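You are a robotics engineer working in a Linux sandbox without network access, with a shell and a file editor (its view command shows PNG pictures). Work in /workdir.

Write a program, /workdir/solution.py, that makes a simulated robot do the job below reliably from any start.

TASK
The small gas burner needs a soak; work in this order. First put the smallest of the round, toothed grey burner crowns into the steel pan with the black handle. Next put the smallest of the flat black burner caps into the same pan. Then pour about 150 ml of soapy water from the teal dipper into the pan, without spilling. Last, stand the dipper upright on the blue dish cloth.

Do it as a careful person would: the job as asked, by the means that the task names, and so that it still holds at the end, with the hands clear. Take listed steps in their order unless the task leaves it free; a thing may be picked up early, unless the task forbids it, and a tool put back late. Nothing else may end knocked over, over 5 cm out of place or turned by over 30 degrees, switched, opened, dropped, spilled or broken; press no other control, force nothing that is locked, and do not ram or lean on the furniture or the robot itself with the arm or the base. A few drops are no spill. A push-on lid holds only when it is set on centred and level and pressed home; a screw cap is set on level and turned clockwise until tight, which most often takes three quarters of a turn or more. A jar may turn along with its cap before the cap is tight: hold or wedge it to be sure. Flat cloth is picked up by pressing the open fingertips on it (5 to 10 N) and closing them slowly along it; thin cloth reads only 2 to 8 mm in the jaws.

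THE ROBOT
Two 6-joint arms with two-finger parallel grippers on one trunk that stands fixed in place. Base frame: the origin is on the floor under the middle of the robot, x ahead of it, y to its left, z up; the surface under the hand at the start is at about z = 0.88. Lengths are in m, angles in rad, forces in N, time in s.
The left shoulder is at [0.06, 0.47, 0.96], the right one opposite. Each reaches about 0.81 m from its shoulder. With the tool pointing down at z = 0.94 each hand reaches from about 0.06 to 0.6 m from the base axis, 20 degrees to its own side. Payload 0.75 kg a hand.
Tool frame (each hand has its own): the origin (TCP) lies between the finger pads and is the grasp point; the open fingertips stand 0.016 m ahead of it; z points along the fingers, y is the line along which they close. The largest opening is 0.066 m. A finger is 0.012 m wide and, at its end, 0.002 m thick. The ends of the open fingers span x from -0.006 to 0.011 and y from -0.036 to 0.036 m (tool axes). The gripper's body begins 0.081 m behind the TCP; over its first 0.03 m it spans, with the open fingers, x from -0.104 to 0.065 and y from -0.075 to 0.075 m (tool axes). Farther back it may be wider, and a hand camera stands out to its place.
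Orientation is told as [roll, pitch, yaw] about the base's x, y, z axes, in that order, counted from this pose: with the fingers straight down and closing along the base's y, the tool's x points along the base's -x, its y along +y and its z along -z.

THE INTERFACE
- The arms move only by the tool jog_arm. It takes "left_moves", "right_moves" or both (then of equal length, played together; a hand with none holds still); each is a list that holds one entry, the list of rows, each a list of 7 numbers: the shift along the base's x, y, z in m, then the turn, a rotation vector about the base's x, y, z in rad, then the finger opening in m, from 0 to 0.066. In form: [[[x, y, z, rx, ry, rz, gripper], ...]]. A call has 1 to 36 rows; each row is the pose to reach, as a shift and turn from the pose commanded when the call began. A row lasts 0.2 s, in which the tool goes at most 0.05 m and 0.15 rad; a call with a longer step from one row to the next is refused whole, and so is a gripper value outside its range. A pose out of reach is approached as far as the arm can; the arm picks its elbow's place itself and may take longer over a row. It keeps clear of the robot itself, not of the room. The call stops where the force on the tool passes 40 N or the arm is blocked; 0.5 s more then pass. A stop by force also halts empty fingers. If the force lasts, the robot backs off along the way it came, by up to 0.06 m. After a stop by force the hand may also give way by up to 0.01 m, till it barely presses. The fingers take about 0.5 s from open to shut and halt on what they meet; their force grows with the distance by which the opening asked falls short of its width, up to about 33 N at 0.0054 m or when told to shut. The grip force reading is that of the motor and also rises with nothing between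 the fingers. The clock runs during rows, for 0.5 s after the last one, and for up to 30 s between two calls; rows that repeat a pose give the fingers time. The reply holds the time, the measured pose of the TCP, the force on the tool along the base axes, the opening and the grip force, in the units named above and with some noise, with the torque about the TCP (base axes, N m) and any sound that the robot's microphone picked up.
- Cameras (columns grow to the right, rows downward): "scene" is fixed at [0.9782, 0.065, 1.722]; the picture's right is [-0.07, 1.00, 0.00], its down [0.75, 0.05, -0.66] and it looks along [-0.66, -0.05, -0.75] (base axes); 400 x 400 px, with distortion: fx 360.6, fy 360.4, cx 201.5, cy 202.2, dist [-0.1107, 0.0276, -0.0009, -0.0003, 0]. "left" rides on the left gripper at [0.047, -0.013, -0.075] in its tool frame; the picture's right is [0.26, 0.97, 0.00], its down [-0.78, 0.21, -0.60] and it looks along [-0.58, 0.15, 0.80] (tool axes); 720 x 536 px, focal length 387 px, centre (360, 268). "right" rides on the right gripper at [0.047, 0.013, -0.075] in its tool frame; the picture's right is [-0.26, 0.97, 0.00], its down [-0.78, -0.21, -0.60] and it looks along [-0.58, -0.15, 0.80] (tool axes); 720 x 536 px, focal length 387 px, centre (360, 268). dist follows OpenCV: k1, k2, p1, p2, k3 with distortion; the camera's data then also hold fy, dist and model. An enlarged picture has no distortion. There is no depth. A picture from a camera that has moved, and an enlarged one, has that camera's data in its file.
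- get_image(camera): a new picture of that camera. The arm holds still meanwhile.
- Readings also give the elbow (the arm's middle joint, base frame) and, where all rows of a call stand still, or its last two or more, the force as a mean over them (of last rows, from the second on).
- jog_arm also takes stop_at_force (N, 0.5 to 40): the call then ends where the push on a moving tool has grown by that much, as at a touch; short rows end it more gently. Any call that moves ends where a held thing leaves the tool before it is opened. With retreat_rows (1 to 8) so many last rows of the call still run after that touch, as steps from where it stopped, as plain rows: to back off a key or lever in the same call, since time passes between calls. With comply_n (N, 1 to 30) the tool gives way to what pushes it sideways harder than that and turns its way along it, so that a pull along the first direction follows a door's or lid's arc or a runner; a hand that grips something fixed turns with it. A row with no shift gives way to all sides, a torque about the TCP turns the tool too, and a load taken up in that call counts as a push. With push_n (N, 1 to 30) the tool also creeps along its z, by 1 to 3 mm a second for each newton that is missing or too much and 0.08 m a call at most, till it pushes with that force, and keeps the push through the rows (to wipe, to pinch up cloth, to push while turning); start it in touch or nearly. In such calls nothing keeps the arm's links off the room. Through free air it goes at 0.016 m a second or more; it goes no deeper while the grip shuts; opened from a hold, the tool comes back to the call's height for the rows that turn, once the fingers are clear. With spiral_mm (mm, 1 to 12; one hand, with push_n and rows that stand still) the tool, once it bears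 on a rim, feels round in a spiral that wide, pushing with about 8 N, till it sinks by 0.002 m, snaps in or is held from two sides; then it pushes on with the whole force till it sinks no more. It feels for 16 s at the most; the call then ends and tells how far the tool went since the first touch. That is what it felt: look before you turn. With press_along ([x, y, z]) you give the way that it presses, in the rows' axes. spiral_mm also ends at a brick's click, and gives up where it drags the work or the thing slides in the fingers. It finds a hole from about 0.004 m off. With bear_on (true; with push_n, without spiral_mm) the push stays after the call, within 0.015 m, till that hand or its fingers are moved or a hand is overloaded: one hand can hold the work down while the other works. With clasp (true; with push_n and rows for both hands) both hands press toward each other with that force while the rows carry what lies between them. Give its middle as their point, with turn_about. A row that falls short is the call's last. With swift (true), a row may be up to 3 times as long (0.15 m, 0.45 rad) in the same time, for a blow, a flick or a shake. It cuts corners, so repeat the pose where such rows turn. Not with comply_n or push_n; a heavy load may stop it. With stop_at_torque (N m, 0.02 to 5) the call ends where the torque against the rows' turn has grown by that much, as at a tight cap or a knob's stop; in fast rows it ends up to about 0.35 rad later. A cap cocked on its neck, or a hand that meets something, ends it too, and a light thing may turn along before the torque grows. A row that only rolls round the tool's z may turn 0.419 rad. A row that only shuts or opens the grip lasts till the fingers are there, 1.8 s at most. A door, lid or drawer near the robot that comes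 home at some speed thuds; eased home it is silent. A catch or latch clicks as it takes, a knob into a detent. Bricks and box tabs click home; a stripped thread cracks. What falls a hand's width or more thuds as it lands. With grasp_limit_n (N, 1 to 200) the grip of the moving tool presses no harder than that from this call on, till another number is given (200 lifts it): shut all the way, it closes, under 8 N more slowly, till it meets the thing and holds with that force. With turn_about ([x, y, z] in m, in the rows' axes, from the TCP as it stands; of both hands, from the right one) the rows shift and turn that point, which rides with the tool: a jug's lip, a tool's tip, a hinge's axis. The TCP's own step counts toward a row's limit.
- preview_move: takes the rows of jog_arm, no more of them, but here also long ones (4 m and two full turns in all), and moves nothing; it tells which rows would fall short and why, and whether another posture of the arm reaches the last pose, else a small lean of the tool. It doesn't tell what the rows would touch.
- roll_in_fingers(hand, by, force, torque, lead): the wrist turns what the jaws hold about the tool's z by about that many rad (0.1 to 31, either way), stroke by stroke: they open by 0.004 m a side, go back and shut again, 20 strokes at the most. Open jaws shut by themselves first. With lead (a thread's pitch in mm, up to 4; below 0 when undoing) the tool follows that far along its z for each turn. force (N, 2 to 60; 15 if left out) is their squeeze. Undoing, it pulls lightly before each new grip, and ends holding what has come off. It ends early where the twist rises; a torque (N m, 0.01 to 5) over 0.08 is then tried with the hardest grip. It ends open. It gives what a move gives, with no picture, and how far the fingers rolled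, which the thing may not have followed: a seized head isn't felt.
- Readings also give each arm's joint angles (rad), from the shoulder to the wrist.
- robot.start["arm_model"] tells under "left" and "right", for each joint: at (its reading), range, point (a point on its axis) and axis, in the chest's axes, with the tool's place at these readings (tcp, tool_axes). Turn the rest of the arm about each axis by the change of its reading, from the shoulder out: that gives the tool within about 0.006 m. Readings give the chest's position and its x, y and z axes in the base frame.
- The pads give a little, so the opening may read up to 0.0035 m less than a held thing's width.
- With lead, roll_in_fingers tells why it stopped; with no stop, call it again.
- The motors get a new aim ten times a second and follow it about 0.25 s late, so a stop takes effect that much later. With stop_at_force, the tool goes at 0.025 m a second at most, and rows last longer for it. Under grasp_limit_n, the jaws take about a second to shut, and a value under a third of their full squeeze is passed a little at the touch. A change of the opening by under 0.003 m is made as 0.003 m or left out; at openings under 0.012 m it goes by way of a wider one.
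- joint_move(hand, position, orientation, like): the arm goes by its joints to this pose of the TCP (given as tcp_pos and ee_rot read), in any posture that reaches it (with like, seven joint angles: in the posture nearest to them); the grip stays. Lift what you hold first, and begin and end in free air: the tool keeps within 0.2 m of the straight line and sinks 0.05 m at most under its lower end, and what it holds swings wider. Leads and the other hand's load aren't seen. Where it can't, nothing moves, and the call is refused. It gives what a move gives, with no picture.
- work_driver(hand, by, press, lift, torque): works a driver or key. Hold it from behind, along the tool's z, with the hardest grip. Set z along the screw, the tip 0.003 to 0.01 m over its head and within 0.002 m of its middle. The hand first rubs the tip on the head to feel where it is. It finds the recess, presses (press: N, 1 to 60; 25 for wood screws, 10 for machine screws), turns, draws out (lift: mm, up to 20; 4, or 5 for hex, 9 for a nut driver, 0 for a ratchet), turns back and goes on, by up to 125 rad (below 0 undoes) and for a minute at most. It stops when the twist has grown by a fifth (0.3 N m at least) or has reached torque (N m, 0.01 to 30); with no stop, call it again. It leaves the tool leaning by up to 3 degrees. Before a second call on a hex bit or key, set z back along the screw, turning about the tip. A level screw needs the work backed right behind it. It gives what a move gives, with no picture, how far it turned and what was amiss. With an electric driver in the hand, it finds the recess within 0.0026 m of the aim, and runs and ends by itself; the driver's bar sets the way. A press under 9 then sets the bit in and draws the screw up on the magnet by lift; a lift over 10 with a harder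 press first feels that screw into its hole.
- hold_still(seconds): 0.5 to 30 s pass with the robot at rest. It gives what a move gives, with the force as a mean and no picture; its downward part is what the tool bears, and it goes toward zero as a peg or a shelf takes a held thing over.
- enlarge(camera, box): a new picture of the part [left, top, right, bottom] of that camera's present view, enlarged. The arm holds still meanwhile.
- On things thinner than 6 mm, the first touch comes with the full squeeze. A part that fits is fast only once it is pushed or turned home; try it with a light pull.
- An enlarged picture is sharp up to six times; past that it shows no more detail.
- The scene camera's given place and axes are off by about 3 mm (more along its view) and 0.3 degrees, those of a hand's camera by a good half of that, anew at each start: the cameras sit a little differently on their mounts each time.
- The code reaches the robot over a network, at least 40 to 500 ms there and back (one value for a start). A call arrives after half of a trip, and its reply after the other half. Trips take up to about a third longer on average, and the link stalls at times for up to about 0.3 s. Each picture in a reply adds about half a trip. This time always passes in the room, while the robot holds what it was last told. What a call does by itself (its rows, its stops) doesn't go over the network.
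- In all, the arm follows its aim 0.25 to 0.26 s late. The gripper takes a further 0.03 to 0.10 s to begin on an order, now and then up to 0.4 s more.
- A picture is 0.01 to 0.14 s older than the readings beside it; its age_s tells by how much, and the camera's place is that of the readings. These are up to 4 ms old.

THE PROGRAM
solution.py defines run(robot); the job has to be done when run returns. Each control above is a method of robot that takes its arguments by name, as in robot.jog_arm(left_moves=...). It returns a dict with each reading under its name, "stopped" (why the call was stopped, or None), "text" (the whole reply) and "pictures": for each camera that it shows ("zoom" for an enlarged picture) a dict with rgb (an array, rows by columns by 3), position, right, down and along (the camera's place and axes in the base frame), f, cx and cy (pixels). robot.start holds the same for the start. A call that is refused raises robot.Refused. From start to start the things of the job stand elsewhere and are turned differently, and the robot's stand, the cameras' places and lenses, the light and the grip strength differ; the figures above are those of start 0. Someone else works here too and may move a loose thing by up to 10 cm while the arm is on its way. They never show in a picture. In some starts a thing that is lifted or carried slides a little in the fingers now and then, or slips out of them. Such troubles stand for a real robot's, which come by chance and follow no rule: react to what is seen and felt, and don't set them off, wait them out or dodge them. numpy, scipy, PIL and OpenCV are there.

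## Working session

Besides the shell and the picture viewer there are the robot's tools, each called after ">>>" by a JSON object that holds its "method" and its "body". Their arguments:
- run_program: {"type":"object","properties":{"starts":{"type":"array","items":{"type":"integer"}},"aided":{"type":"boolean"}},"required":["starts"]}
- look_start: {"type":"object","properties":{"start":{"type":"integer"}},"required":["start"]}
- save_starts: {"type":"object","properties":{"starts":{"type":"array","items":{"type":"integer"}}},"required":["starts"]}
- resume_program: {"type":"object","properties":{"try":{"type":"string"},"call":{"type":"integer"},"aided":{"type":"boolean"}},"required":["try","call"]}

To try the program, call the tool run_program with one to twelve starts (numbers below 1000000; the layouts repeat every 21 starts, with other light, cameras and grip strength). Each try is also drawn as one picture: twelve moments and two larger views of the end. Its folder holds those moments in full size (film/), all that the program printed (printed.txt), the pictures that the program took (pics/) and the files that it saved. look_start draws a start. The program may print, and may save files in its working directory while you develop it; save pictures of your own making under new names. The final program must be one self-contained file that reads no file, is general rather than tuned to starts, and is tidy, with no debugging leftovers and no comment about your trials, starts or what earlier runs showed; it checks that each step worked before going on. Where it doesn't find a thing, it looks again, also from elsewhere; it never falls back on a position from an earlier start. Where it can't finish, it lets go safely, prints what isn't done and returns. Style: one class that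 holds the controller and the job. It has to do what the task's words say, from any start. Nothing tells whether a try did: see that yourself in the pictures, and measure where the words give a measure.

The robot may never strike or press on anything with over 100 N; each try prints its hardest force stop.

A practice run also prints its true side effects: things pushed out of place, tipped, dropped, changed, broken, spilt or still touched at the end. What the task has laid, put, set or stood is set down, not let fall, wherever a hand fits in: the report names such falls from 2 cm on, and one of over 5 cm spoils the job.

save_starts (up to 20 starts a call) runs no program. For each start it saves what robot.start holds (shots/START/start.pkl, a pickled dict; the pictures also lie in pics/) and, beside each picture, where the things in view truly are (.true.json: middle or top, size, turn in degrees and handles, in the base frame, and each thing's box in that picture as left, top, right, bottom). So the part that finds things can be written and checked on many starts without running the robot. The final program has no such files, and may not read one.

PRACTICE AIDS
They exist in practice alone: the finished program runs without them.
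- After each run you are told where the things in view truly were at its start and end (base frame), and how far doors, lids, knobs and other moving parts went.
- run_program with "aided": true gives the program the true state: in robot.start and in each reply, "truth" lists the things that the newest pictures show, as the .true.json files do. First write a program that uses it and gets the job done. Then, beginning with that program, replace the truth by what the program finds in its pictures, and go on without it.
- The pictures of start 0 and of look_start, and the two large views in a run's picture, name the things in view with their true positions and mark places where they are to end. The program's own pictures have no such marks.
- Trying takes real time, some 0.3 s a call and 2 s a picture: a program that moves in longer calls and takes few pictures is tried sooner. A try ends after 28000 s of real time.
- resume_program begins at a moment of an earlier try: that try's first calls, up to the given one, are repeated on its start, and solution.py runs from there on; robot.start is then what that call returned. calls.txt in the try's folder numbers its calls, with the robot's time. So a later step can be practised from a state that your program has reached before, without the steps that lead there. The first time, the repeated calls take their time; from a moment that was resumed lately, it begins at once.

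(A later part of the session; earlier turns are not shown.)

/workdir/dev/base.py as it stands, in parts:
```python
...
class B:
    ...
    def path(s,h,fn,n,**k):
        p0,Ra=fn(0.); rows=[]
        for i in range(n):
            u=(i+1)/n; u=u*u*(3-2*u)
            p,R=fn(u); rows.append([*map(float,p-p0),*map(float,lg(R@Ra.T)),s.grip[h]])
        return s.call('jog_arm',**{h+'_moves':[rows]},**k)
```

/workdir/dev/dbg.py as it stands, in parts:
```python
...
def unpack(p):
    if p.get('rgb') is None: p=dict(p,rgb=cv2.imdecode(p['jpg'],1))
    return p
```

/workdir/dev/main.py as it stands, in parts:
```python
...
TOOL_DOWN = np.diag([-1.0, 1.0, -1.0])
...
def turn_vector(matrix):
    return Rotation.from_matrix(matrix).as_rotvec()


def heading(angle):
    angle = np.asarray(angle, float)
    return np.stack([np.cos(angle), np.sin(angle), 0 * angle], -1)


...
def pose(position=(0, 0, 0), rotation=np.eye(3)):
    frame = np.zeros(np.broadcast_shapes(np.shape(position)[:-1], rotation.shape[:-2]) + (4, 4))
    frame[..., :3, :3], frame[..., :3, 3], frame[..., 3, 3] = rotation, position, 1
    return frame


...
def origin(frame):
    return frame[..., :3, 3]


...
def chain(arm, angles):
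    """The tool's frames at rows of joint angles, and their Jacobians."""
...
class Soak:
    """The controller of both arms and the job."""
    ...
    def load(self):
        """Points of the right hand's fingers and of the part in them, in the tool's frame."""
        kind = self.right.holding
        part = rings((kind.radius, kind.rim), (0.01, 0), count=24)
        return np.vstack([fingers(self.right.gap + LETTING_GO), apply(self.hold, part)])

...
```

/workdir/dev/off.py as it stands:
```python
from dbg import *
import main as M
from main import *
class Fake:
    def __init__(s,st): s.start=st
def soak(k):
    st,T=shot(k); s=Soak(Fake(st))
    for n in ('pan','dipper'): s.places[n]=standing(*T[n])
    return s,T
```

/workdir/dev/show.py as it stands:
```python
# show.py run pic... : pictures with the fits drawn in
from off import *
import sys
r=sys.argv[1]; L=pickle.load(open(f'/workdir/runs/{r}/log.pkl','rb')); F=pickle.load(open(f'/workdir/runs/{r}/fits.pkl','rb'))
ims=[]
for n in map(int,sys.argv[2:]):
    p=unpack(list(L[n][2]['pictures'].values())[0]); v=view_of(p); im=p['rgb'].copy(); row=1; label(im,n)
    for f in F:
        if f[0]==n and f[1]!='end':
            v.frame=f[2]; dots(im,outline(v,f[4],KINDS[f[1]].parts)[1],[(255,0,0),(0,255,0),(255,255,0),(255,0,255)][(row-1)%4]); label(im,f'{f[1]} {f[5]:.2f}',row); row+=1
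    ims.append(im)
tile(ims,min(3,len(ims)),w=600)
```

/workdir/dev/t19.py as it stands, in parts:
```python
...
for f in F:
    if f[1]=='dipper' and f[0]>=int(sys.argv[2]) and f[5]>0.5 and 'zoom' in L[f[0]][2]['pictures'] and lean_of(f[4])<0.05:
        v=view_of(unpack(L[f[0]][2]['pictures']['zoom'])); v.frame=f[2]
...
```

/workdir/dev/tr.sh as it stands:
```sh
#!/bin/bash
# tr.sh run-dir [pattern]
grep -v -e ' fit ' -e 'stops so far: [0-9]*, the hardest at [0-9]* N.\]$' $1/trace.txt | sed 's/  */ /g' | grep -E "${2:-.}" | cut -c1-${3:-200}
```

View /tmp/m1.png

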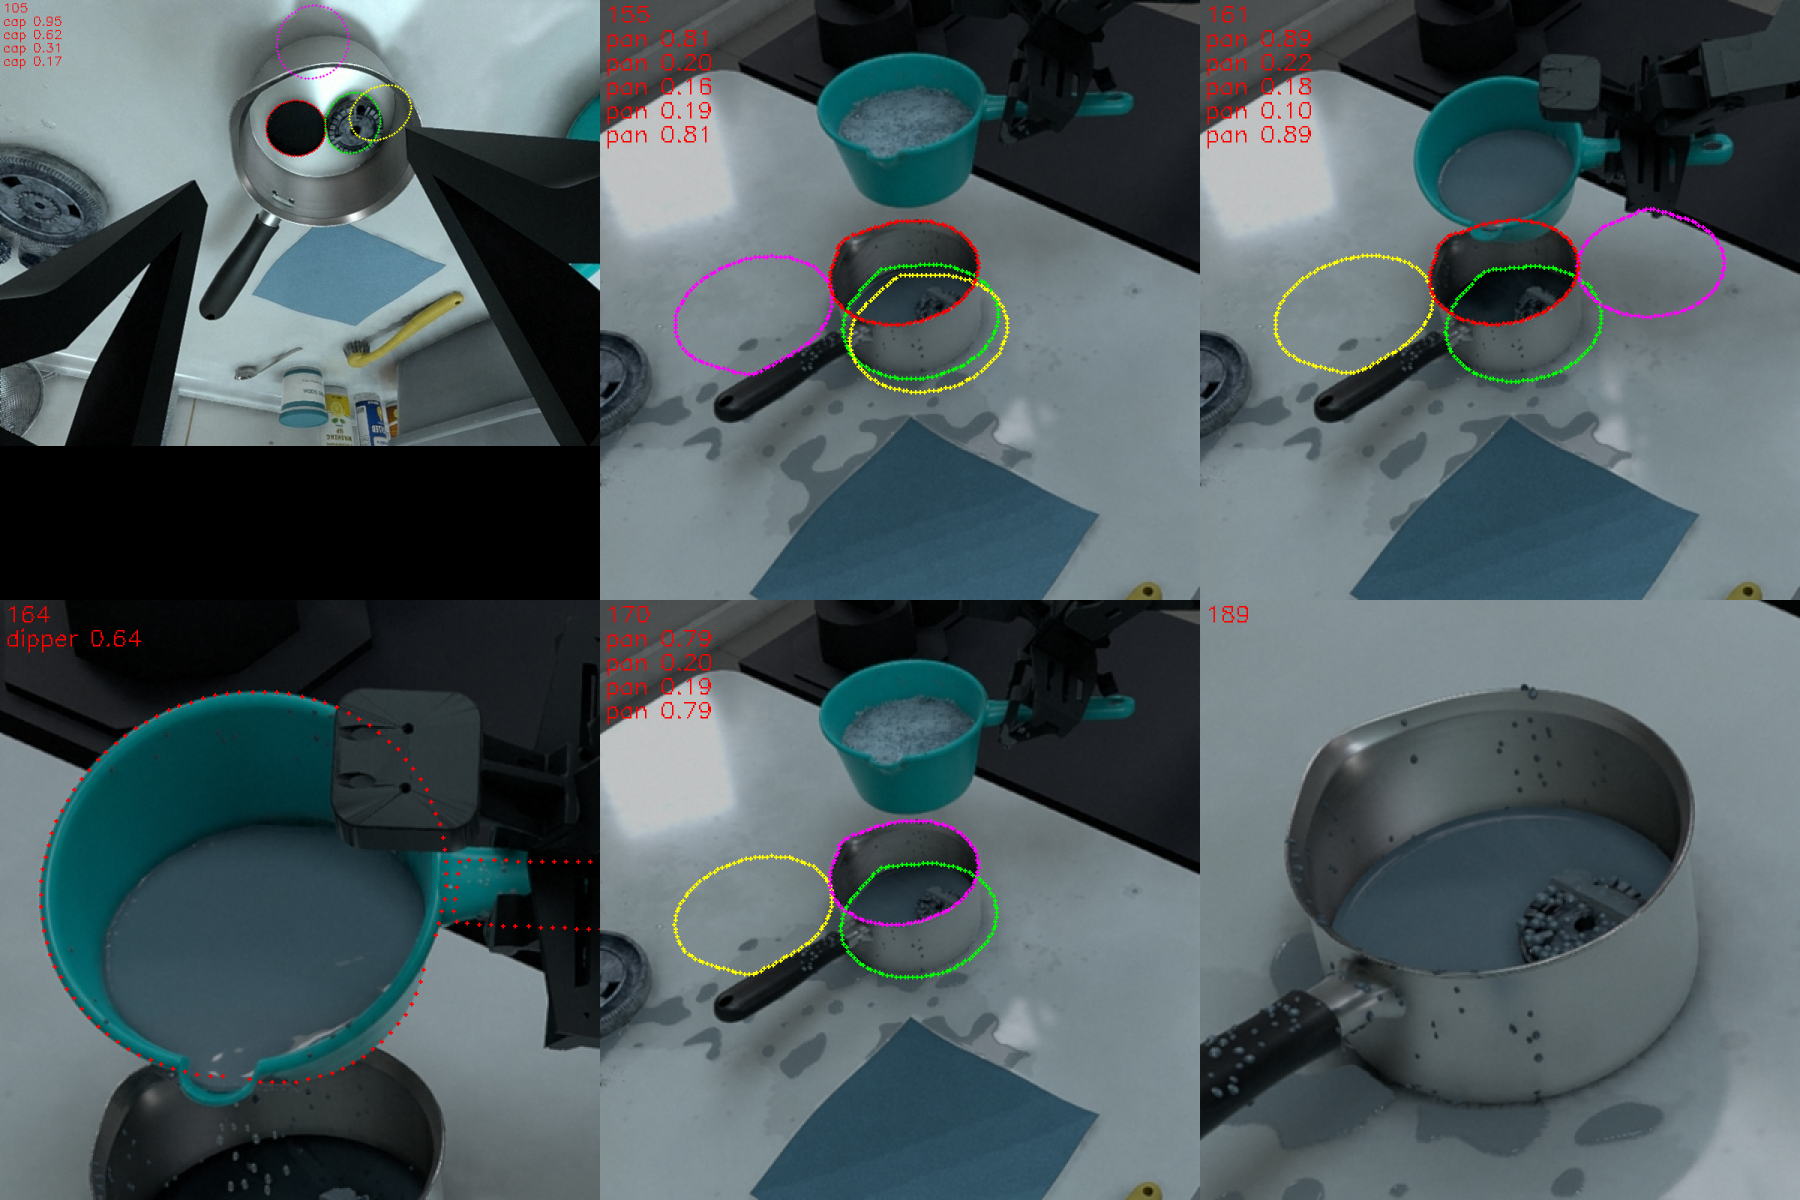

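```bash
cd /workdir/dev; cat > t22.py <<'EOF'
from off import *
import sys,glob,os
for d in sorted(sum([glob.glob(f'/workdir/runs/{p}*') for p in sys.argv[1:]],[])):
    if not os.path.exists(d+'/log.pkl'): continue
    L=pickle.load(open(d+'/log.pkl','rb')); last={}; pan=None; out=[]; seen=0; tl=None; t=0
    for n,(name,k,o) in enumerate(L):
        t=o.get('time_s',t)
        T={x['name']:x for x in o.get('truth',[])}
        if 'milk pan' in T: p=T['milk pan']; pan=np.array(p['handles'][0])-.16*heading(np.radians(p['yaw']))
        if 'water dipper' in T and T['water dipper'].get('tilt',0)>22 and tl is None: tl=t; out.append(f'POUR@{n}')
        if o.get('right_grip_force',0)>10: continue
        for nm in ('crown','cap'):
            x=T.get('small burner '+nm)
            if x is None or pan is None or norm((x['centre']-pan)[:2])>.06: continue
            v=np.r_[(np.array(x['centre'])-pan)[:2]*1000,(x['centre'][2]-.88)*1000,x['yaw'],x['tilt']].round()
            if nm=='cap' and tl: seen=t-tl
            if nm not in last or np.abs(v-last[nm]).max()>2.5: out.append(f'{nm}@{n}'+(f'(+{t-tl:.0f}s)' if tl else '')+str(v.astype(int).tolist())); last[nm]=v
    if tl: print(d[-11:],' '.join(out),f'| cap seen till +{seen:.0f}, end +{t-tl:.0f}')
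EOF
python3 t22.py 01 02
```

```text
/012_start0 POUR@59 | cap seen till +0, end +52
012_start26 POUR@58 | cap seen till +0, end +58
013_start12 POUR@63 | cap seen till +0, end +106
/013_start6 POUR@43 | cap seen till +0, end +120
015_start45 crown@51[-5, -8, 102, -52, 6] crown@54[-16, 16, 15, -51, 0] cap@81[-2, -5, 98, 117, 19] crown@85[-18, 19, 15, -55, 0] cap@85[22, -18, 7, 117, 0] POUR@133 | cap seen till +63, end +63
015_start46 crown@40[-9, 0, 100, -82, 6] crown@49[19, -35, 105, -102, 5] crown@56[0, -1, 15, -101, 0] cap@81[7, 1, 105, 19, 20] cap@87[32, -26, 99, -61, 15] crown@94[-16, 13, 15, -130, 0] cap@94[26, -9, 7, -64, 0] POUR@138 | cap seen till +52, end +52
015_start47 crown@41[-2, -4, 95, -162, 7] crown@45[17, -17, 15, -161, 0] cap@71[-2, 3, 101, 71, 16] crown@75[27, -20, 17, -149, 28] cap@75[-9, 21, 7, 72, 0] POUR@120 crown@122(+11s)[23, -23, 15, -149, 0] | cap seen till +116, end +116
017_start37 crown@53[-26, 8, 137, -18, 4] crown@55[-22, 15, 106, -18, 4] crown@59[-8, 34, 15, -17, 0] cap@83[7, -12, 153, 87, 26] cap@85[12, -5, 118, 87, 26] crown@88[-12, 36, 17, -9, 28] cap@88[33, 7, 7, 98, 0] POUR@133 crown@135(+11s)[-17, 33, 16, -6, 11] crown@139(+20s)[-23, 32, 17, -3, 29] cap@139(+20s)[8, 4, 15, 100, 16] | cap seen till +52, end +52
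017_start42 crown@44[-35, 4, 135, -34, 0] crown@48[-30, 13, 112, -34, 1] crown@54[-16, 30, 15, -33, 0] cap@79[6, -36, 139, 102, 17] cap@81[14, -28, 109, 102, 17] crown@87[-14, 34, 15, -35, 0] cap@87[31, -3, 7, 104, 0] POUR@131 | cap seen till +61, end +61
017_start44 crown@41[-3, -48, 135, -62, 1] crown@45[6, -42, 105, -62, 1] crown@50[21, -21, 15, -61, 0] cap@90[-34, -2, 141, 1, 20] cap@94[-47, -9, 139, 31, 20] cap@96[-39, 1, 110, 31, 21] cap@99[-21, 21, 7, 30, 0] POUR@146 | cap seen till +62, end +62
017_start46 crown@38[-41, -2, 138, -73, 0] crown@41[-35, 8, 106, -73, 1] crown@45[-20, 28, 15, -73, 0] cap@70[-1, -32, 137, 159, 12] cap@72[6, -24, 103, 159, 12] cap@75[23, -6, 7, 159, 0] POUR@120 | cap seen till +54, end +54
017_start48 crown@43[2, -21, 142, -121, 12] crown@47[10, -8, 117, -121, 13] crown@52[28, 12, 15, -123, 0] cap@77[-9, -19, 151, -46, 25] cap@82[-12, -17, 148, -46, 25] cap@84[-5, -10, 121, -46, 25] crown@88[23, 11, 17, -121, 29] cap@88[-13, 9, 15, -48, 18] POUR@131 | cap seen till +51, end +51
018_start37 POUR@49 | cap seen till +0, end +36
018_start40 POUR@52 | cap seen till +0, end +30
018_start48 POUR@47 | cap seen till +0, end +36
019_start23 POUR@48 | cap seen till +0, end +30
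019_start26 POUR@47 | cap seen till +0, end +43
019_start42 POUR@50 | cap seen till +0, end +41
019_start44 POUR@49 | cap seen till +0, end +41
019_start45 POUR@51 | cap seen till +0, end +44
019_start46 POUR@50 | cap seen till +0, end +38
019_start47 POUR@49 | cap seen till +0, end +38
019_start48 POUR@48 | cap seen till +0, end +36
020_start40 crown@44[6, -34, 138, -165, 4] crown@47[16, -24, 107, -165, 4] crown@51[32, -6, 15, -165, 0] cap@77[-30, 10, 140, 43, 22] cap@81[-21, 18, 110, 43, 22] cap@85[-3, 34, 7, 45, 0] POUR@133 crown@173(+81s)[34, -14, 17, -165, 29] cap@173(+81s)[8, 12, 15, 31, 162] | cap seen till +87, end +87
020_start49 crown@53[9, -32, 142, -65, 4] crown@55[15, -25, 106, -65, 4] crown@58[33, -6, 15, -65, 0] cap@83[-28, 6, 139, 175, 22] cap@86[-19, 15, 108, 175, 21] cap@91[-2, 35, 7, 175, 0] POUR@137 | cap seen till +57, end +57
020_start50 crown@41[-3, -50, 139, 17, 1] crown@43[6, -43, 106, 17, 1] crown@46[25, -24, 15, 18, 0] cap@71[-38, -11, 138, 21, 13] cap@74[-29, -3, 108, 20, 13] cap@79[-12, 17, 7, 20, 0] POUR@122 | cap seen till +90, end +90
020_start52 crown@43[-41, -2, 139, 2, 2] crown@47[-33, 5, 106, 1, 1] crown@50[-15, 23, 15, 2, 0] cap@76[-11, -53, 138, 86, 13] cap@80[-4, -43, 106, 86, 13] cap@84[17, -27, 7, 86, 0] POUR@128 cap@149(+54s)[19, -24, 7, 84, 0] | cap seen till +90, end +90
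020_start53 crown@43[-5, -57, 135, -57, 1] crown@45[0, -46, 107, -56, 2] crown@50[18, -29, 15, -57, 0] cap@72[-42, -2, 140, -53, 17] cap@74[-34, 5, 106, -52, 18] cap@77[-16, 20, 7, -53, 0] POUR@123 | cap seen till +85, end +85
020_start54 crown@39[-42, 1, 140, -121, 1] crown@41[-36, 9, 105, -121, 2] crown@46[-17, 28, 15, -121, 0] cap@72[-20, -49, 137, 91, 17] cap@75[-12, -42, 105, 91, 17] cap@79[6, -22, 7, 92, 0] POUR@123 | cap seen till +127, end +127
020_start55 crown@39[-35, -5, 138, -150, 3] crown@42[-33, 4, 106, -151, 3] crown@46[-13, 24, 15, -151, 0] cap@70[-5, -44, 139, 55, 17] cap@73[4, -34, 105, 55, 17] cap@76[13, -26, 7, 56, 0] POUR@121 | cap seen till +92, end +92
022_start40 crown@45[-15, 31, 15, -44, 0] cap@118[33, 1, 7, 122, 0] POUR@167 | cap seen till +89, end +89
022_start48 crown@48[4, 25, 15, -44, 0] crown@113[3, 25, 17, -48, 29] cap@113[-11, -5, 16, -102, 20] POUR@152 crown@153(+5s)[3, 24, 17, -51, 28] | cap seen till +51, end +51
022_start51 crown@49[-16, 27, 15, -157, 0] cap@75[26, -14, 7, -147, 0] POUR@120 | cap seen till +88, end +88
022_start52 crown@116[-18, 32, 15, 10, 0] cap@143[29, -6, 7, 117, 0] POUR@189 crown@219(+68s)[-10, 36, 15, 1, 0] cap@219(+68s)[-15, -17, 7, -134, 0] | cap seen till +92, end +92
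022_start55 crown@46[-13, 24, 15, -152, 0] cap@102[20, -14, 7, -19, 180] POUR@145 cap@146(+5s)[24, -13, 7, 147, 0] | cap seen till +93, end +93
022_start57 crown@123[2, 31, 15, 18, 0] crown@156[-1, 33, 17, 23, 29] cap@156[0, -25, 7, -132, 0] POUR@200 crown@201(+5s)[-2, 33, 15, 26, 0] | cap seen till +88, end +88
```

```bash
cd /workdir; dev/tr.sh runs/020_start40 '.' 150 | sed -n '/159-160/,$p'; echo; dev/tr.sh runs/017_start37 '.' 150 | sed -n '/127-128/,/143-144/p'; cd dev; python3 show.py 020_start40 158 177; cp /tmp/m.png /tmp/m1.png
```

```text
 [159-160 t340 c0.1] gauge() -> 415.6 poured 145 held_back 89
[92-160 t340 c3.2] pour() -> None 
 [161-161 t340 c0.1] see_cloth() -> [0.634 0.162 0.88 ] true [0.628 0.163 0.88 ]
 [162-161 t340 c0.0] plan_standing([0.634 0.162 0.88 ]) -> <[0.634 0.162 0.88 ] y150 l0.0> 
 [162-163 t350 c0.0] bring([..], 0.6) -> None D <[0.6325 0.1616 0.9298] y150 l0.3> tiltxy [-0.3 -0.2] true tilt 1 yaw 150.0 foot [0.929, 1.023] low 0.
 [162-163 t350 c0.2] carry(<[0.634 0.162 0.93 ] y150 l0.0>) -> None D <[0.6325 0.1616 0.9298] y150 l0.3> tiltxy [-0.3 -0.2] true tilt 1 yaw 150.0 foot
 [164-164 t350 c0.1] see_cloth() -> [0.6347 0.1633 0.88 ] true [0.628 0.163 0.88 ]
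 [165-165 t350 c0.0] watch_dipper() -> view D <[0.6337 0.1626 0.9324] y150 l0.9> tiltxy [-0.4 -0.8] true tilt 1 yaw 150.0 foot [0.928, 1.023] low 0.93
 [166-166 t352 c0.0] move(left, <[0.5517 0.2068 0.9536] y151 l30.2>, 0.3, 0.004) -> None miss [-1.3 -1.1 -3.2] [ 0. 0.5 -0.3] F [-6.4, 1.4, -1.2] m 0.
 [167-167 t352 c0.1] watch_dipper() -> view D <[0.6326 0.1607 0.8973] y151 l0.5> tiltxy [0.4 0.2] true tilt 1 yaw 150.0 foot [0.894, 0.988] low 0.8969
 [168-168 t354 c0.0] move(left, <[0.5524 0.2087 0.9384] y149 l30.1>, 0.3, 0.004) -> None miss [0.8 1.1 2.4] [-0.2 -0.2 0.3] F [2.9, -1.1, 2.8] m 0.75
 [169-169 t354 c0.1] watch_dipper() -> view D <[0.6347 0.1628 0.8881] y150 l0.1> tiltxy [-0.1 0. ] true tilt 1 yaw 149.0 foot [0.884, 0.978] low 0.888
 [170-170 t357 c0.0] move(left, <[0.5527 0.2091 0.9319] y149 l30.3>, 0.12) -> None miss [1.1 0.5 2.9] [-0. -0.5 -0.2] F [3.7, -0.7, 4.9] m 0.74
 [171-171 t357 c0.1] watch_dipper() -> view D <[0.6358 0.1622 0.8828] y150 l0.6> tiltxy [-0.5 -0.3] true tilt 1 yaw 149.0 foot [0.878, 0.973] low 0.88
 [172-172 t359 c0.0] grip(left, 0.066) -> None gap 0.0659 F [2.1, 0.2, 0.5] z 0.9349
 [173-173 t363 c0.0] move(left, <[0.5113 0.2375 1.0209] y149 l30.8>, 0.5) -> None miss [ 1.3 -0.4 12. ] [-0.4 -1. 0.3] F [14.6, -7.9, 2.5] m 1.00
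 [165-173 t363 c0.3] set_down(<[0.634 0.162 0.88 ] y150 l0.0>) -> None 
 [174-174 t369 c0.0] travel(left, <[0.26 0.4701 1.13 ] y180 l0.0>) -> None miss [1.5 6.2 7.1] [ 0.7 -1.7 1.8] F [10.5, -1.0, 7.6] m 0.30
 [175-175 t369 c0.1] look_for(dipper, [0.6358 0.1622 0.88 ], 0.02) -> True err [ 3. -1.7 -1. ] yaw 148.6
 [175-175 t369 c0.1] find(dipper) -> None 
 [176-176 t369 c0.1] see_cloth() -> [0.636 0.164 0.88 ] true [0.628 0.163 0.88 ]
[161-176 t369 c0.9] stand_dipper() -> None 

 [127-128 t261 c0.1] gauge() -> 631.9 poured 0 held_back -330
 [129-129 t265 c0.0] bring([..], 0.5) -> None D <[ 0.3656 -0.0195 0.9803] y111 l19.1> tiltxy [ 0.4 19.1] true tilt 19 yaw 111.0 foot [0.95, 1.089] low
 [130-130 t265 c0.1] watch_dipper() -> view D <[ 0.3635 -0.0198 0.979 ] y110 l18.3> tiltxy [ 0.2 18.3] true tilt 19 yaw 111.0 foot [0.95, 1.089] low 0
 [131-131 t267 c0.0] move(left, <[0.3441 0.0722 1.0305] y121 l34.9>, 0.3, 0.003) -> None miss [ 0.2 0.8 -0.7] [ 0.2 -0.1 0.3] F [-13.6, 12.4, -12.0] m
 [132-132 t267 c0.1] look_for(pan, [0.4343 0.0025 0.88 ], 0.02) -> True err [-1. 1.9 0. ] yaw 168.7
 [133-134 t276 c0.1] bring([..], 0.1) -> None D <[ 0.3666 -0.0221 0.9917] y110 l30.2> tiltxy [ 0.2 30.2] true tilt 31 yaw 111.0 foot [0.947, 1.109] lo
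 [136-136 t283 c0.1] watch_dipper() -> view D <[ 0.3669 -0.0234 0.9938] y111 l30.5> tiltxy [-0.5 30.5] true tilt 31 yaw 111.0 foot [0.948, 1.11] low 0
 [137-137 t286 c0.0] bring([..], 0.5) -> None D <[ 0.3612 -0.0253 0.9836] y110 l19.5> tiltxy [-0.5 19.5] true tilt 20 yaw 111.0 foot [0.951, 1.093] lo
 [139-139 t292 c0.0] bring([..], 0.5) -> None D <[ 0.3567 -0.0269 1.0064] y109 l0.9> tiltxy [-0.8 0.1] true tilt 1 yaw 110.0 foot [1.001, 1.097] low 1
 [129-139 t292 c0.5] tip(0.3491, 0.3351, 0.5298) -> None tipped 30.47
 [140-140 t292 c0.1] watch_dipper() -> view D <[ 0.3593 -0.0265 1.007 ] y110 l0.6> tiltxy [-0.2 0.6] true tilt 1 yaw 110.0 foot [1.001, 1.097] low 1.0
 [141-141 t294 c0.0] move(left, <[0.3243 0.0661 1.0491] y109 l29.6>, 0.3, 0.003) -> None miss [-1.1 0.4 -0.1] [-0.1 0.1 -0. ] F [13.8, -17.7, 1.8] m 1
 [142-142 t294 c0.1] look_for(pan, [0.434 0.0028 0.88 ], 0.02) -> True err [-0.5 1.9 -0. ] yaw 168.9
 [140-142 t294 c0.2] hover(0.3491) -> None 
 [144-144 t297 c0.1] watch_dipper() -> view D <[ 0.3569 -0.0238 0.9996] y110 l0.2> tiltxy [0. 0.2] true tilt 1 yaw 110.0 foot [0.995, 1.089] low 0.999
 [143-144 t297 c0.1] gauge() -> 458.8 poured 173 held_back 109
```

View /tmp/m1.png

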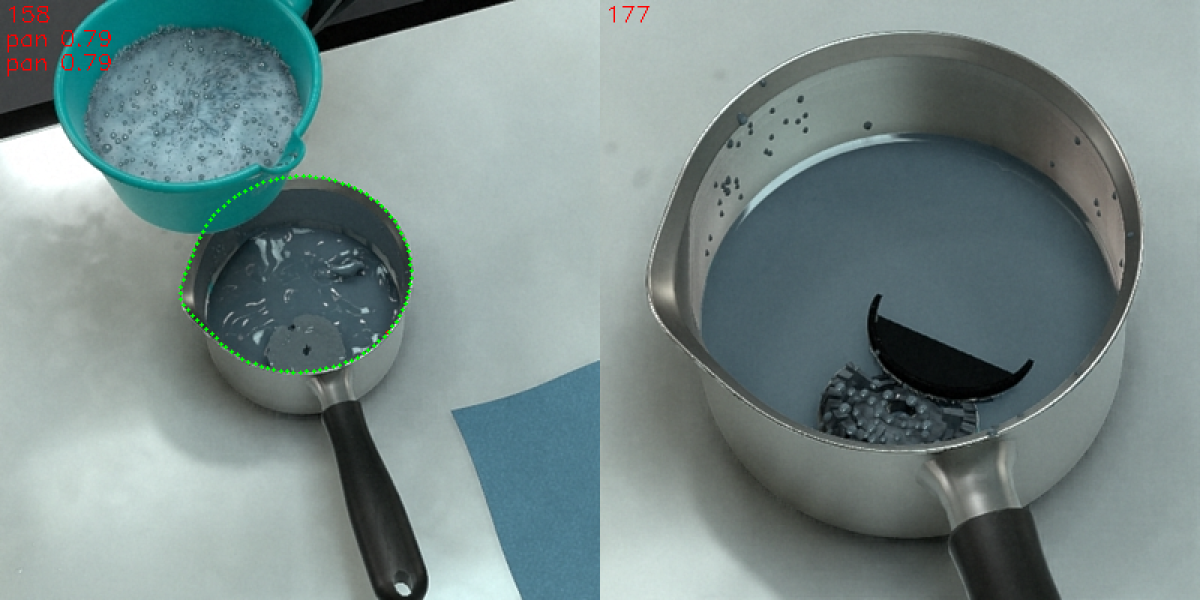

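```bash
cd /workdir/dev; cat > ends.py <<'EOF'
from off import *
import sys,glob,os
ims=[]
for d in sorted(sum([glob.glob(f'/workdir/runs/{p}*') for p in sys.argv[1:]],[])):
    if not os.path.exists(d+'/log.pkl'): continue
    L=pickle.load(open(d+'/log.pkl','rb'))
    p=L[-1][2]['pictures'].get('zoom')
    if p is None: continue
    im=cv2.resize(unpack(p)['rgb'],(330,330),interpolation=cv2.INTER_AREA).copy()
    cv2.putText(im,d.split('/')[-1],(3,14),0,.5,(255,0,0),1); ims.append(im)
while len(ims)%6: ims.append(ims[0]*0)
cv2.imwrite('/tmp/m.png',np.vstack([np.hstack(ims[i:i+6]) for i in range(0,len(ims),6)])[...,::-1])
EOF
python3 ends.py 015 017 020 022
```

```text
(no output)
```

View /tmp/m.png

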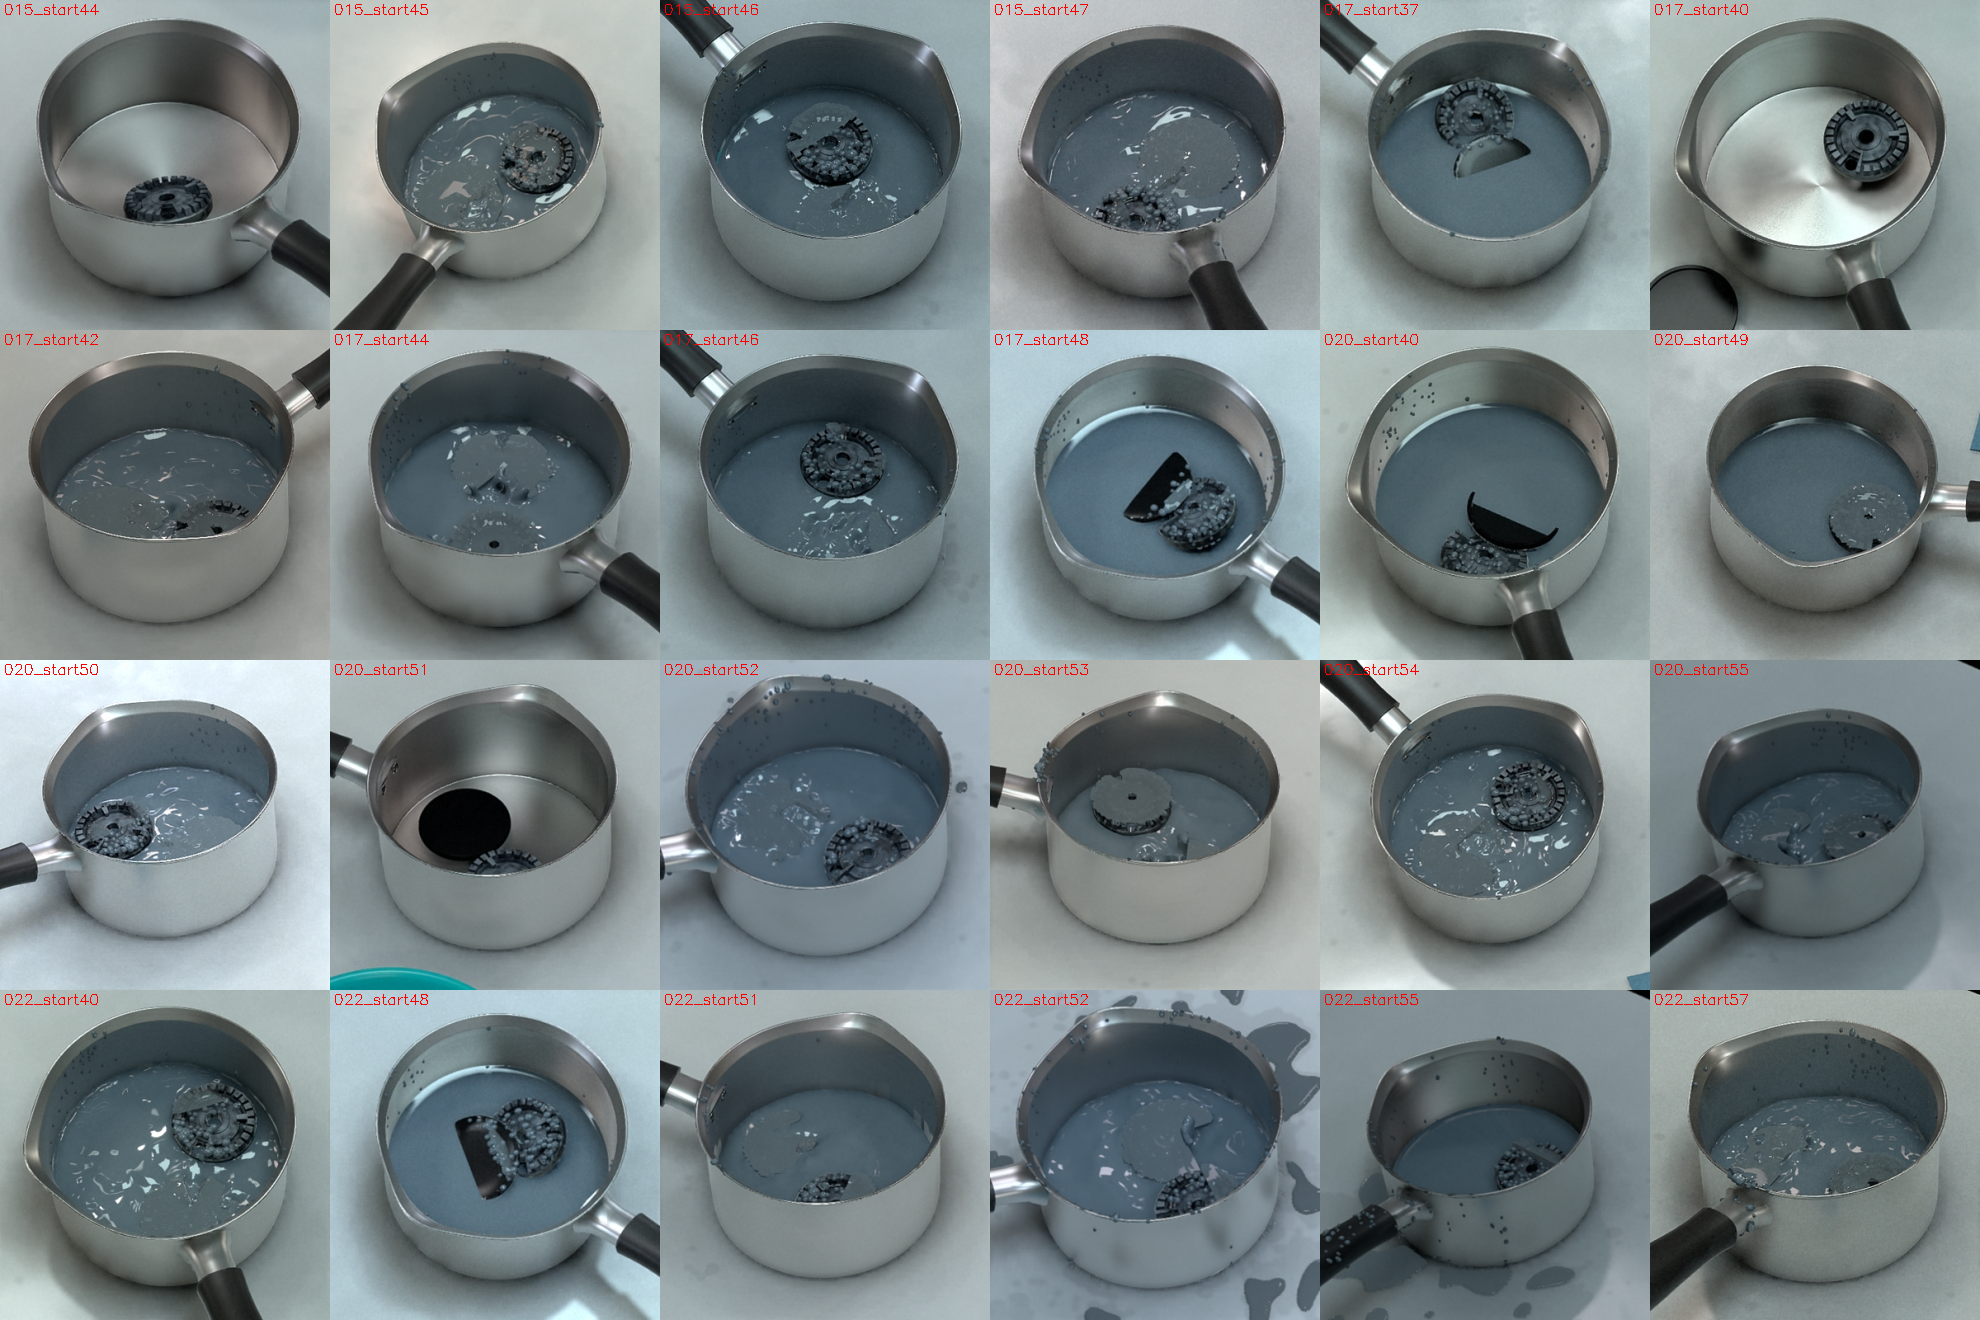

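```bash
cd /workdir/dev; python3 -c "import mujoco" 2>&1 | tail -1; cat > t23.py <<'EOF'
from off import *
import sys
r=sys.argv[1]; lo,hi=int(sys.argv[2]),int(sys.argv[3])
J=pickle.load(open(f'/workdir/runs/{r}/jogs.pkl','rb'))
np.set_printoptions(precision=1,suppress=True,linewidth=200)
for n,name,hold,a0,ask0,sl0,path,a1,ask1,sl1 in J:
    if lo<=n<=hi:
        print(n,name,hold,len(path),'want',(path[-1]-a0)*1e3,'miss',(a1-path[-1])*1e3,'| q2 lag',round((ask0-a0)[1]*1e3),'->',round((ask1-a1)[1]*1e3),'slack',round(sl0[1]*1e3),'->',round(sl1[1]*1e3),'| q3 lag',round((ask0-a0)[2]*1e3),'->',round((ask1-a1)[2]*1e3),'slack',round(sl0[2]*1e3),'->',round(sl1[2]*1e3))
        if len(sys.argv)>4: print('    q2',((path[:,1]-a0[1])*1e3).round().astype(int).tolist())
EOF
python3 t23.py 022_start55 39 47 v; python3 t23.py 022_start55 98 101 v;  python3 t23.py 022_start57 112 124 v; python3 t23.py 022_start57 148 157 v
```

```text
39 right crown 4 want [ -0.  -33.  -37.8  -0.3  70.5   7.2] miss [ 0.   5.   2.8  0.3 -4.5 -7.2] | q2 lag 17 -> -17 slack 14 -> -14 | q3 lag -20 -> -23 slack -6 -> -6
    q2 [-5, -17, -28, -33]
40 right crown 21 want [  39.9  101.2 -206.8   67.7    0.6 1433.7] miss [ 17.1  -7.2   2.8 -18.7  -5.6  25.3] | q2 lag -17 -> 19 slack -14 -> 14 | q3 lag -23 -> -26 slack -6 -> -6
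    q2 [-3, -4, -4, -4, -4, -5, -5, -6, -7, -8, -9, -10, -10, -11, -11, -11, 16, 51, 78, 95, 101]
42 right crown 15 want [ 102.7  330.7 -586.6  222.   -48.   -27.7] miss [ -6.7 -18.7  22.6  -4.   -8.   -7.3] | q2 lag 19 -> 7 slack 14 -> -17 | q3 lag -26 -> -36 slack -6 -> 6
    q2 [1, 5, 11, 17, 29, 72, 126, 184, 239, 293, 328, 337, 334, 332, 331]
43 right crown 5 want [ 46.4  39.8 -28.4   2.5 -20.7  38.9] miss [  2.6  11.2  21.4   0.5 -19.3  -3.9] | q2 lag 7 -> 35 slack -17 -> 22 | q3 lag -36 -> -70 slack 6 -> -6
    q2 [4, 13, 25, 35, 40]
44 right crown 3 want [ -2.6 -11.2 -21.4  -0.5  19.3   3.9] miss [  0.6  15.2 -32.6   0.5  22.7   3.1] | q2 lag 35 -> -26 slack 22 -> -23 | q3 lag -70 -> -37 slack -6 -> -6
    q2 [-3, -9, -11]
45 right crown 5 want [ -0.6  -8.3  86.4   2.2 -79.3 -25.4] miss [-1.4 -7.7  9.6 -0.2  1.3  0.4] | q2 lag -26 -> -18 slack -23 -> -23 | q3 lag -37 -> -35 slack -6 -> 6
    q2 [-1, -4, -7, -8, -8]
47 right None 16 want [  -3.8 -147.7  -59.6   -5.5  200.3   74.7] miss [ -1.2  11.7 -23.4  -1.5  12.7   6.3] | q2 lag -11 -> -23 slack -23 -> -23 | q3 lag -47 -> -35 slack 6 -> -6
    q2 [-2, -8, -18, -29, -43, -57, -72, -86, -100, -112, -122, -131, -138, -143, -147, -148]
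98 right cap 4 want [ -0.  -29.4 -41.3   0.1  70.7  -0.3] miss [  0.   13.4 -10.7   4.9   4.3  -2.7] | q2 lag 16 -> -33 slack 18 -> -18 | q3 lag 1 -> -1 slack 6 -> -6
    q2 [-5, -15, -25, -29]
99 right cap 22 want [  185.1   196.5  -342.8  -114.2   152.  -1424.6] miss [-11.1  -8.5   5.8  27.2  -6.  -18.4] | q2 lag -33 -> 11 slack -18 -> 18 | q3 lag -1 -> -6 slack -6 -> -6
    q2 [-3, -5, -5, -5, -5, -5, -5, -5, -5, -5, -5, -5, -5, -5, -5, -5, 43, 96, 138, 170, 190, 197]
112 right crown 4 want [  0.  -28.1 -40.7   2.1  65.5 -21. ] miss [ 2.  10.1 -4.3  0.9  8.5 -4. ] | q2 lag 15 -> -30 slack 18 -> -18 | q3 lag 3 -> -5 slack 6 -> -6
    q2 [-5, -15, -24, -28]
113 right crown 23 want [   0.    -7.8  -14.1    0.3   20.9 1789.5] miss [  3.   -1.2 -27.9 -12.3  40.1   5.5] | q2 lag -30 -> -29 slack -18 -> -18 | q3 lag -5 -> 23 slack -6 -> -6
    q2 [-3, -3, -3, -3, -4, -4, -4, -5, -5, -5, -6, -6, -7, -7, -7, -8, -8, -8, -8, -8, -8, -8, -8]
114 right crown 23 want [ -75.6   63.8 -149.3  171.5  -90.3 1550.1] miss [ -9.4  27.2 -21.7  24.5  18.3  -6.1] | q2 lag -29 -> -21 slack -18 -> 18 | q3 lag 23 -> 45 slack -6 -> -6
    q2 [1, 1, 1, 1, 1, 1, 2, 2, 2, 2, 2, 2, 2, 2, 2, 2, 2, 9, 29, 46, 59, 63, 64]
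116 right crown 17 want [-208.4  213.  -339.3  448.6 -391.9   16.9] miss [ -3.6  32.  -34.7  -9.6  20.9  23.1] | q2 lag -21 -> -51 slack 18 -> 20 | q3 lag 45 -> 91 slack -6 -> 6
    q2 [-2, -9, -19, -19, -4, 24, 57, 89, 120, 149, 176, 197, 212, 215, 214, 213, 213]
117 right crown 4 want [  25.9   87.6 -156.8  -10.4   40.5   24.8] miss [  2.1   9.4 -33.2  -6.6  20.5   7.2] | q2 lag -51 -> -55 slack 20 -> 26 | q3 lag 91 -> 113 slack 6 -> -6
    q2 [12, 41, 72, 88]
118 right crown 2 want [ -2.1  -9.3  33.    6.6 -20.4  -7.2] miss [  2.1 -11.7  -3.   -4.6   2.4   3.2] | q2 lag -55 -> 0 slack 26 -> -26 | q3 lag 113 -> 0 slack -6 -> 6
    q2 [-5, -9]
119 right crown 3 want [-2.1 11.7  3.   4.6 -2.4 -3.2] miss [ 1.1 37.3  9.   9.4 -9.6 -3.8] | q2 lag 0 -> 15 slack -26 -> 26 | q3 lag 0 -> -9 slack 6 -> 6
    q2 [3, 10, 12]
120 right crown 4 want [ -1.1 -37.4  -8.8  -9.4   9.5   3.8] miss [  1.1   1.4 -28.2  -8.6  16.5   8.2] | q2 lag 15 -> 0 slack 26 -> -26 | q3 lag -9 -> 0 slack 6 -> -6
    q2 [-6, -20, -32, -37]
121 right crown 3 want [ -1.1  -1.4  28.2   8.6 -16.5  -8.2] miss [  1.1   4.4  24.8   3.4 -21.5  -1.8] | q2 lag 0 -> -4 slack -26 -> -26 | q3 lag 0 -> -13 slack -6 -> 6
    q2 [0, -1, -1]
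122 right crown 3 want [ -1.1  -4.1  41.3   6.  -41.7 -20.5] miss [ -0.9   4.1 -10.3   3.   11.7  -0.5] | q2 lag -4 -> -9 slack -26 -> -26 | q3 lag -13 -> -3 slack 6 -> 6
    q2 [-1, -3, -4]
124 right None 16 want [  -2.5 -169.8  -23.2  -27.9  177.8   61.2] miss [ -1.5  38.8 -41.8  -4.1  23.2   2.8] | q2 lag -9 -> -47 slack -26 -> -26 | q3 lag -12 -> 18 slack 6 -> -6
    q2 [-3, -10, -21, -35, -51, -67, -84, -101, -116, -130, -142, -152, -160, -165, -169, -170]
148 right cap 4 want [  0.  -31.3 -40.7   0.   72.   -0. ] miss [ 5.  12.3 -1.3 -0.   0.   4. ] | q2 lag -1 -> -49 slack 18 -> -18 | q3 lag 58 -> 47 slack 6 -> -6
    q2 [-5, -16, -27, -31]
149 right cap 21 want [   0.    -7.6  -11.5    0.    19.1 1591.8] miss [ -9.  -24.4  20.5  23.  -40.1 -13.8] | q2 lag -49 -> -24 slack -18 -> -18 | q3 lag 47 -> 27 slack -6 -> -6
    q2 [-4, -7, -7, -7, -7, -7, -7, -7, -7, -8, -8, -8, -8, -8, -8, -8, -8, -8, -8, -8, -8]
150 right cap 21 want [  82.4  185.5 -276.4   30.1  -28.5 1316.8] miss [ 13.6  -8.5  35.4 -44.1 -41.5  34.2] | q2 lag -24 -> 19 slack -18 -> 18 | q3 lag 27 -> -8 slack -6 -> -6
    q2 [24, 24, 24, 24, 24, 24, 24, 24, 24, 24, 24, 24, 24, 25, 25, 65, 106, 139, 164, 180, 185]
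152 right cap 14 want [ 108.8  254.1 -503.8  131.9   -8.2  -33.5] miss [  1.2   5.9   8.8  -2.9 -10.8   3.5] | q2 lag 19 -> 16 slack 18 -> 21 | q3 lag -8 -> -5 slack -6 -> 6
    q2 [0, -1, -3, -5, 2, 43, 91, 143, 195, 236, 252, 255, 254, 254]
153 right cap 3 want [  4.6  56.3 -90.2  -1.   29.1   5.8] miss [-2.6  9.7 -9.8  6.   8.9 -2.8] | q2 lag 16 -> 11 slack 21 -> 25 | q3 lag -5 -> -7 slack 6 -> -6
    q2 [14, 41, 56]
154 right cap 2 want [ 2.6 -9.7  9.8 -6.  -8.9  2.8] miss [ 1.4 -0.3 -2.8 -8.  -1.1 -0.8] | q2 lag 11 -> -39 slack 25 -> -26 | q3 lag -7 -> 7 slack -6 -> 6
    q2 [-5, -10]
155 right cap 5 want [ -1.4   4.8  61.2  12.4 -61.2  -8.9] miss [  1.4  -4.8  13.8   1.6 -12.8   5.9] | q2 lag -39 -> 17 slack -26 -> 26 | q3 lag 7 -> -6 slack 6 -> 6
    q2 [0, 1, 2, 4, 5]
157 right None 16 want [  -0.9 -149.1  -69.5  -19.8  220.7   29.8] miss [  2.9   5.1 -31.5  -8.2  19.3   1.2] | q2 lag 17 -> -40 slack 26 -> -26 | q3 lag -8 -> 11 slack 6 -> -6
    q2 [-2, -8, -18, -30, -44, -59, -74, -88, -102, -114, -125, -133, -140, -145, -148, -149]
```

```bash
cd /workdir/dev; cat > t24.py <<'EOF'
from off import *
import sys
np.set_printoptions(precision=1,suppress=True,linewidth=200)
for r in sys.argv[1:]:
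    L=pickle.load(open(f'/workdir/runs/{r}/log.pkl','rb'))
    st=dict(L[0][2]); st['pictures']={k:unpack(v) for k,v in st['pictures'].items()}
    s=Soak(Fake(st))
    for arm in (s.right,s.left):
        E=[]
        for n,(name,k,o) in enumerate(L):
            if arm.name+'_tcp_pos' not in o: continue
            q=np.delete(o[arm.name+'_joint angles'],2); F=chain(arm,q[None])[0][0]
            R=pose(o[arm.name+'_tcp_pos'],Rotation.from_euler('xyz',o[arm.name+'_ee_rot']).as_matrix()@TOOL_DOWN)
            E.append(np.r_[origin(R)-origin(F),turn_vector(R[:3,:3]@F[:3,:3].T)]*1e3)
        E=np.array(E); print(r,arm.name,'mean',E.mean(0),'sd',E.std(0),'max',np.abs(E).max(0), 'start',st[arm.name+'_tcp_pos'],st[arm.name+'_ee_rot'])
EOF
python3 t24.py 022_start57 022_start55 022_start40 022_start48
```

```text
022_start57 right mean [ 0.  -0.  -0.  -0.3  0.2 -0.1] sd [0.3 0.3 0.3 1.1 1.1 0.9] max [0.7 0.7 1.2 2.5 2.8 3.2] start [0.3002, -0.4703, 1.1582] [-0.002, 0.007, -0.004]
022_start57 left mean [ 0.1  0.2 -0.   0.8 -1.  -0.2] sd [0.1 0.1 0.2 1.  0.9 0.7] max [0.6 0.7 0.8 1.8 3.5 2.3] start [0.3011, 0.1872, 1.1656] [0.007, 0.007, -0.002]
022_start55 right mean [ 0.   0.  -0.1 -0.2 -0.2 -0. ] sd [0.2 0.2 0.3 0.8 1.  1. ] max [0.5 0.7 0.7 2.9 2.6 2.8] start [0.2542, -0.1414, 1.1659] [-0.007, 0.005, 0.0]
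022_start55 left mean [-0.1  0.3 -0.1  0.   0.3  0.8] sd [0.3 0.2 0.2 0.5 0.8 0.9] max [0.6 0.6 0.8 1.4 2.4 2.1] start [0.3003, 0.4705, 1.1636] [0.0, 0.005, 0.0]
022_start40 right mean [ 0.  -0.2 -0.1 -0.1 -0.3  0.1] sd [0.3 0.3 0.3 0.9 1.  1. ] max [0.7 0.8 1.  2.2 3.2 2.4] start [0.2594, -0.1293, 1.1651] [-0.007, 0.007, 0.0]
022_start40 left mean [-0.1 -0.   0.1  0.   0.2  0.3] sd [0.2 0.2 0.3 0.7 0.9 0.8] max [0.7 0.6 1.  2.3 2.2 2.4] start [0.2693, 0.1082, 1.1647] [0.01, 0.007, -0.002]
022_start48 right mean [-0.  -0.  -0.2  0.   0.   0. ] sd [0.2 0.2 0.3 0.9 1.1 0.9] max [0.7 0.7 0.8 3.  3.2 2.8] start [0.2772, -0.0867, 1.1643] [-0.012, 0.005, 0.0]
022_start48 left mean [-0.  -0.1 -0.  -0.2 -0.3 -1. ] sd [0.2 0.2 0.2 0.9 1.  1. ] max [0.6 0.6 0.8 2.3 2.4 3.4] start [0.2556, 0.138, 1.1648] [0.009, 0.007, -0.002]
```

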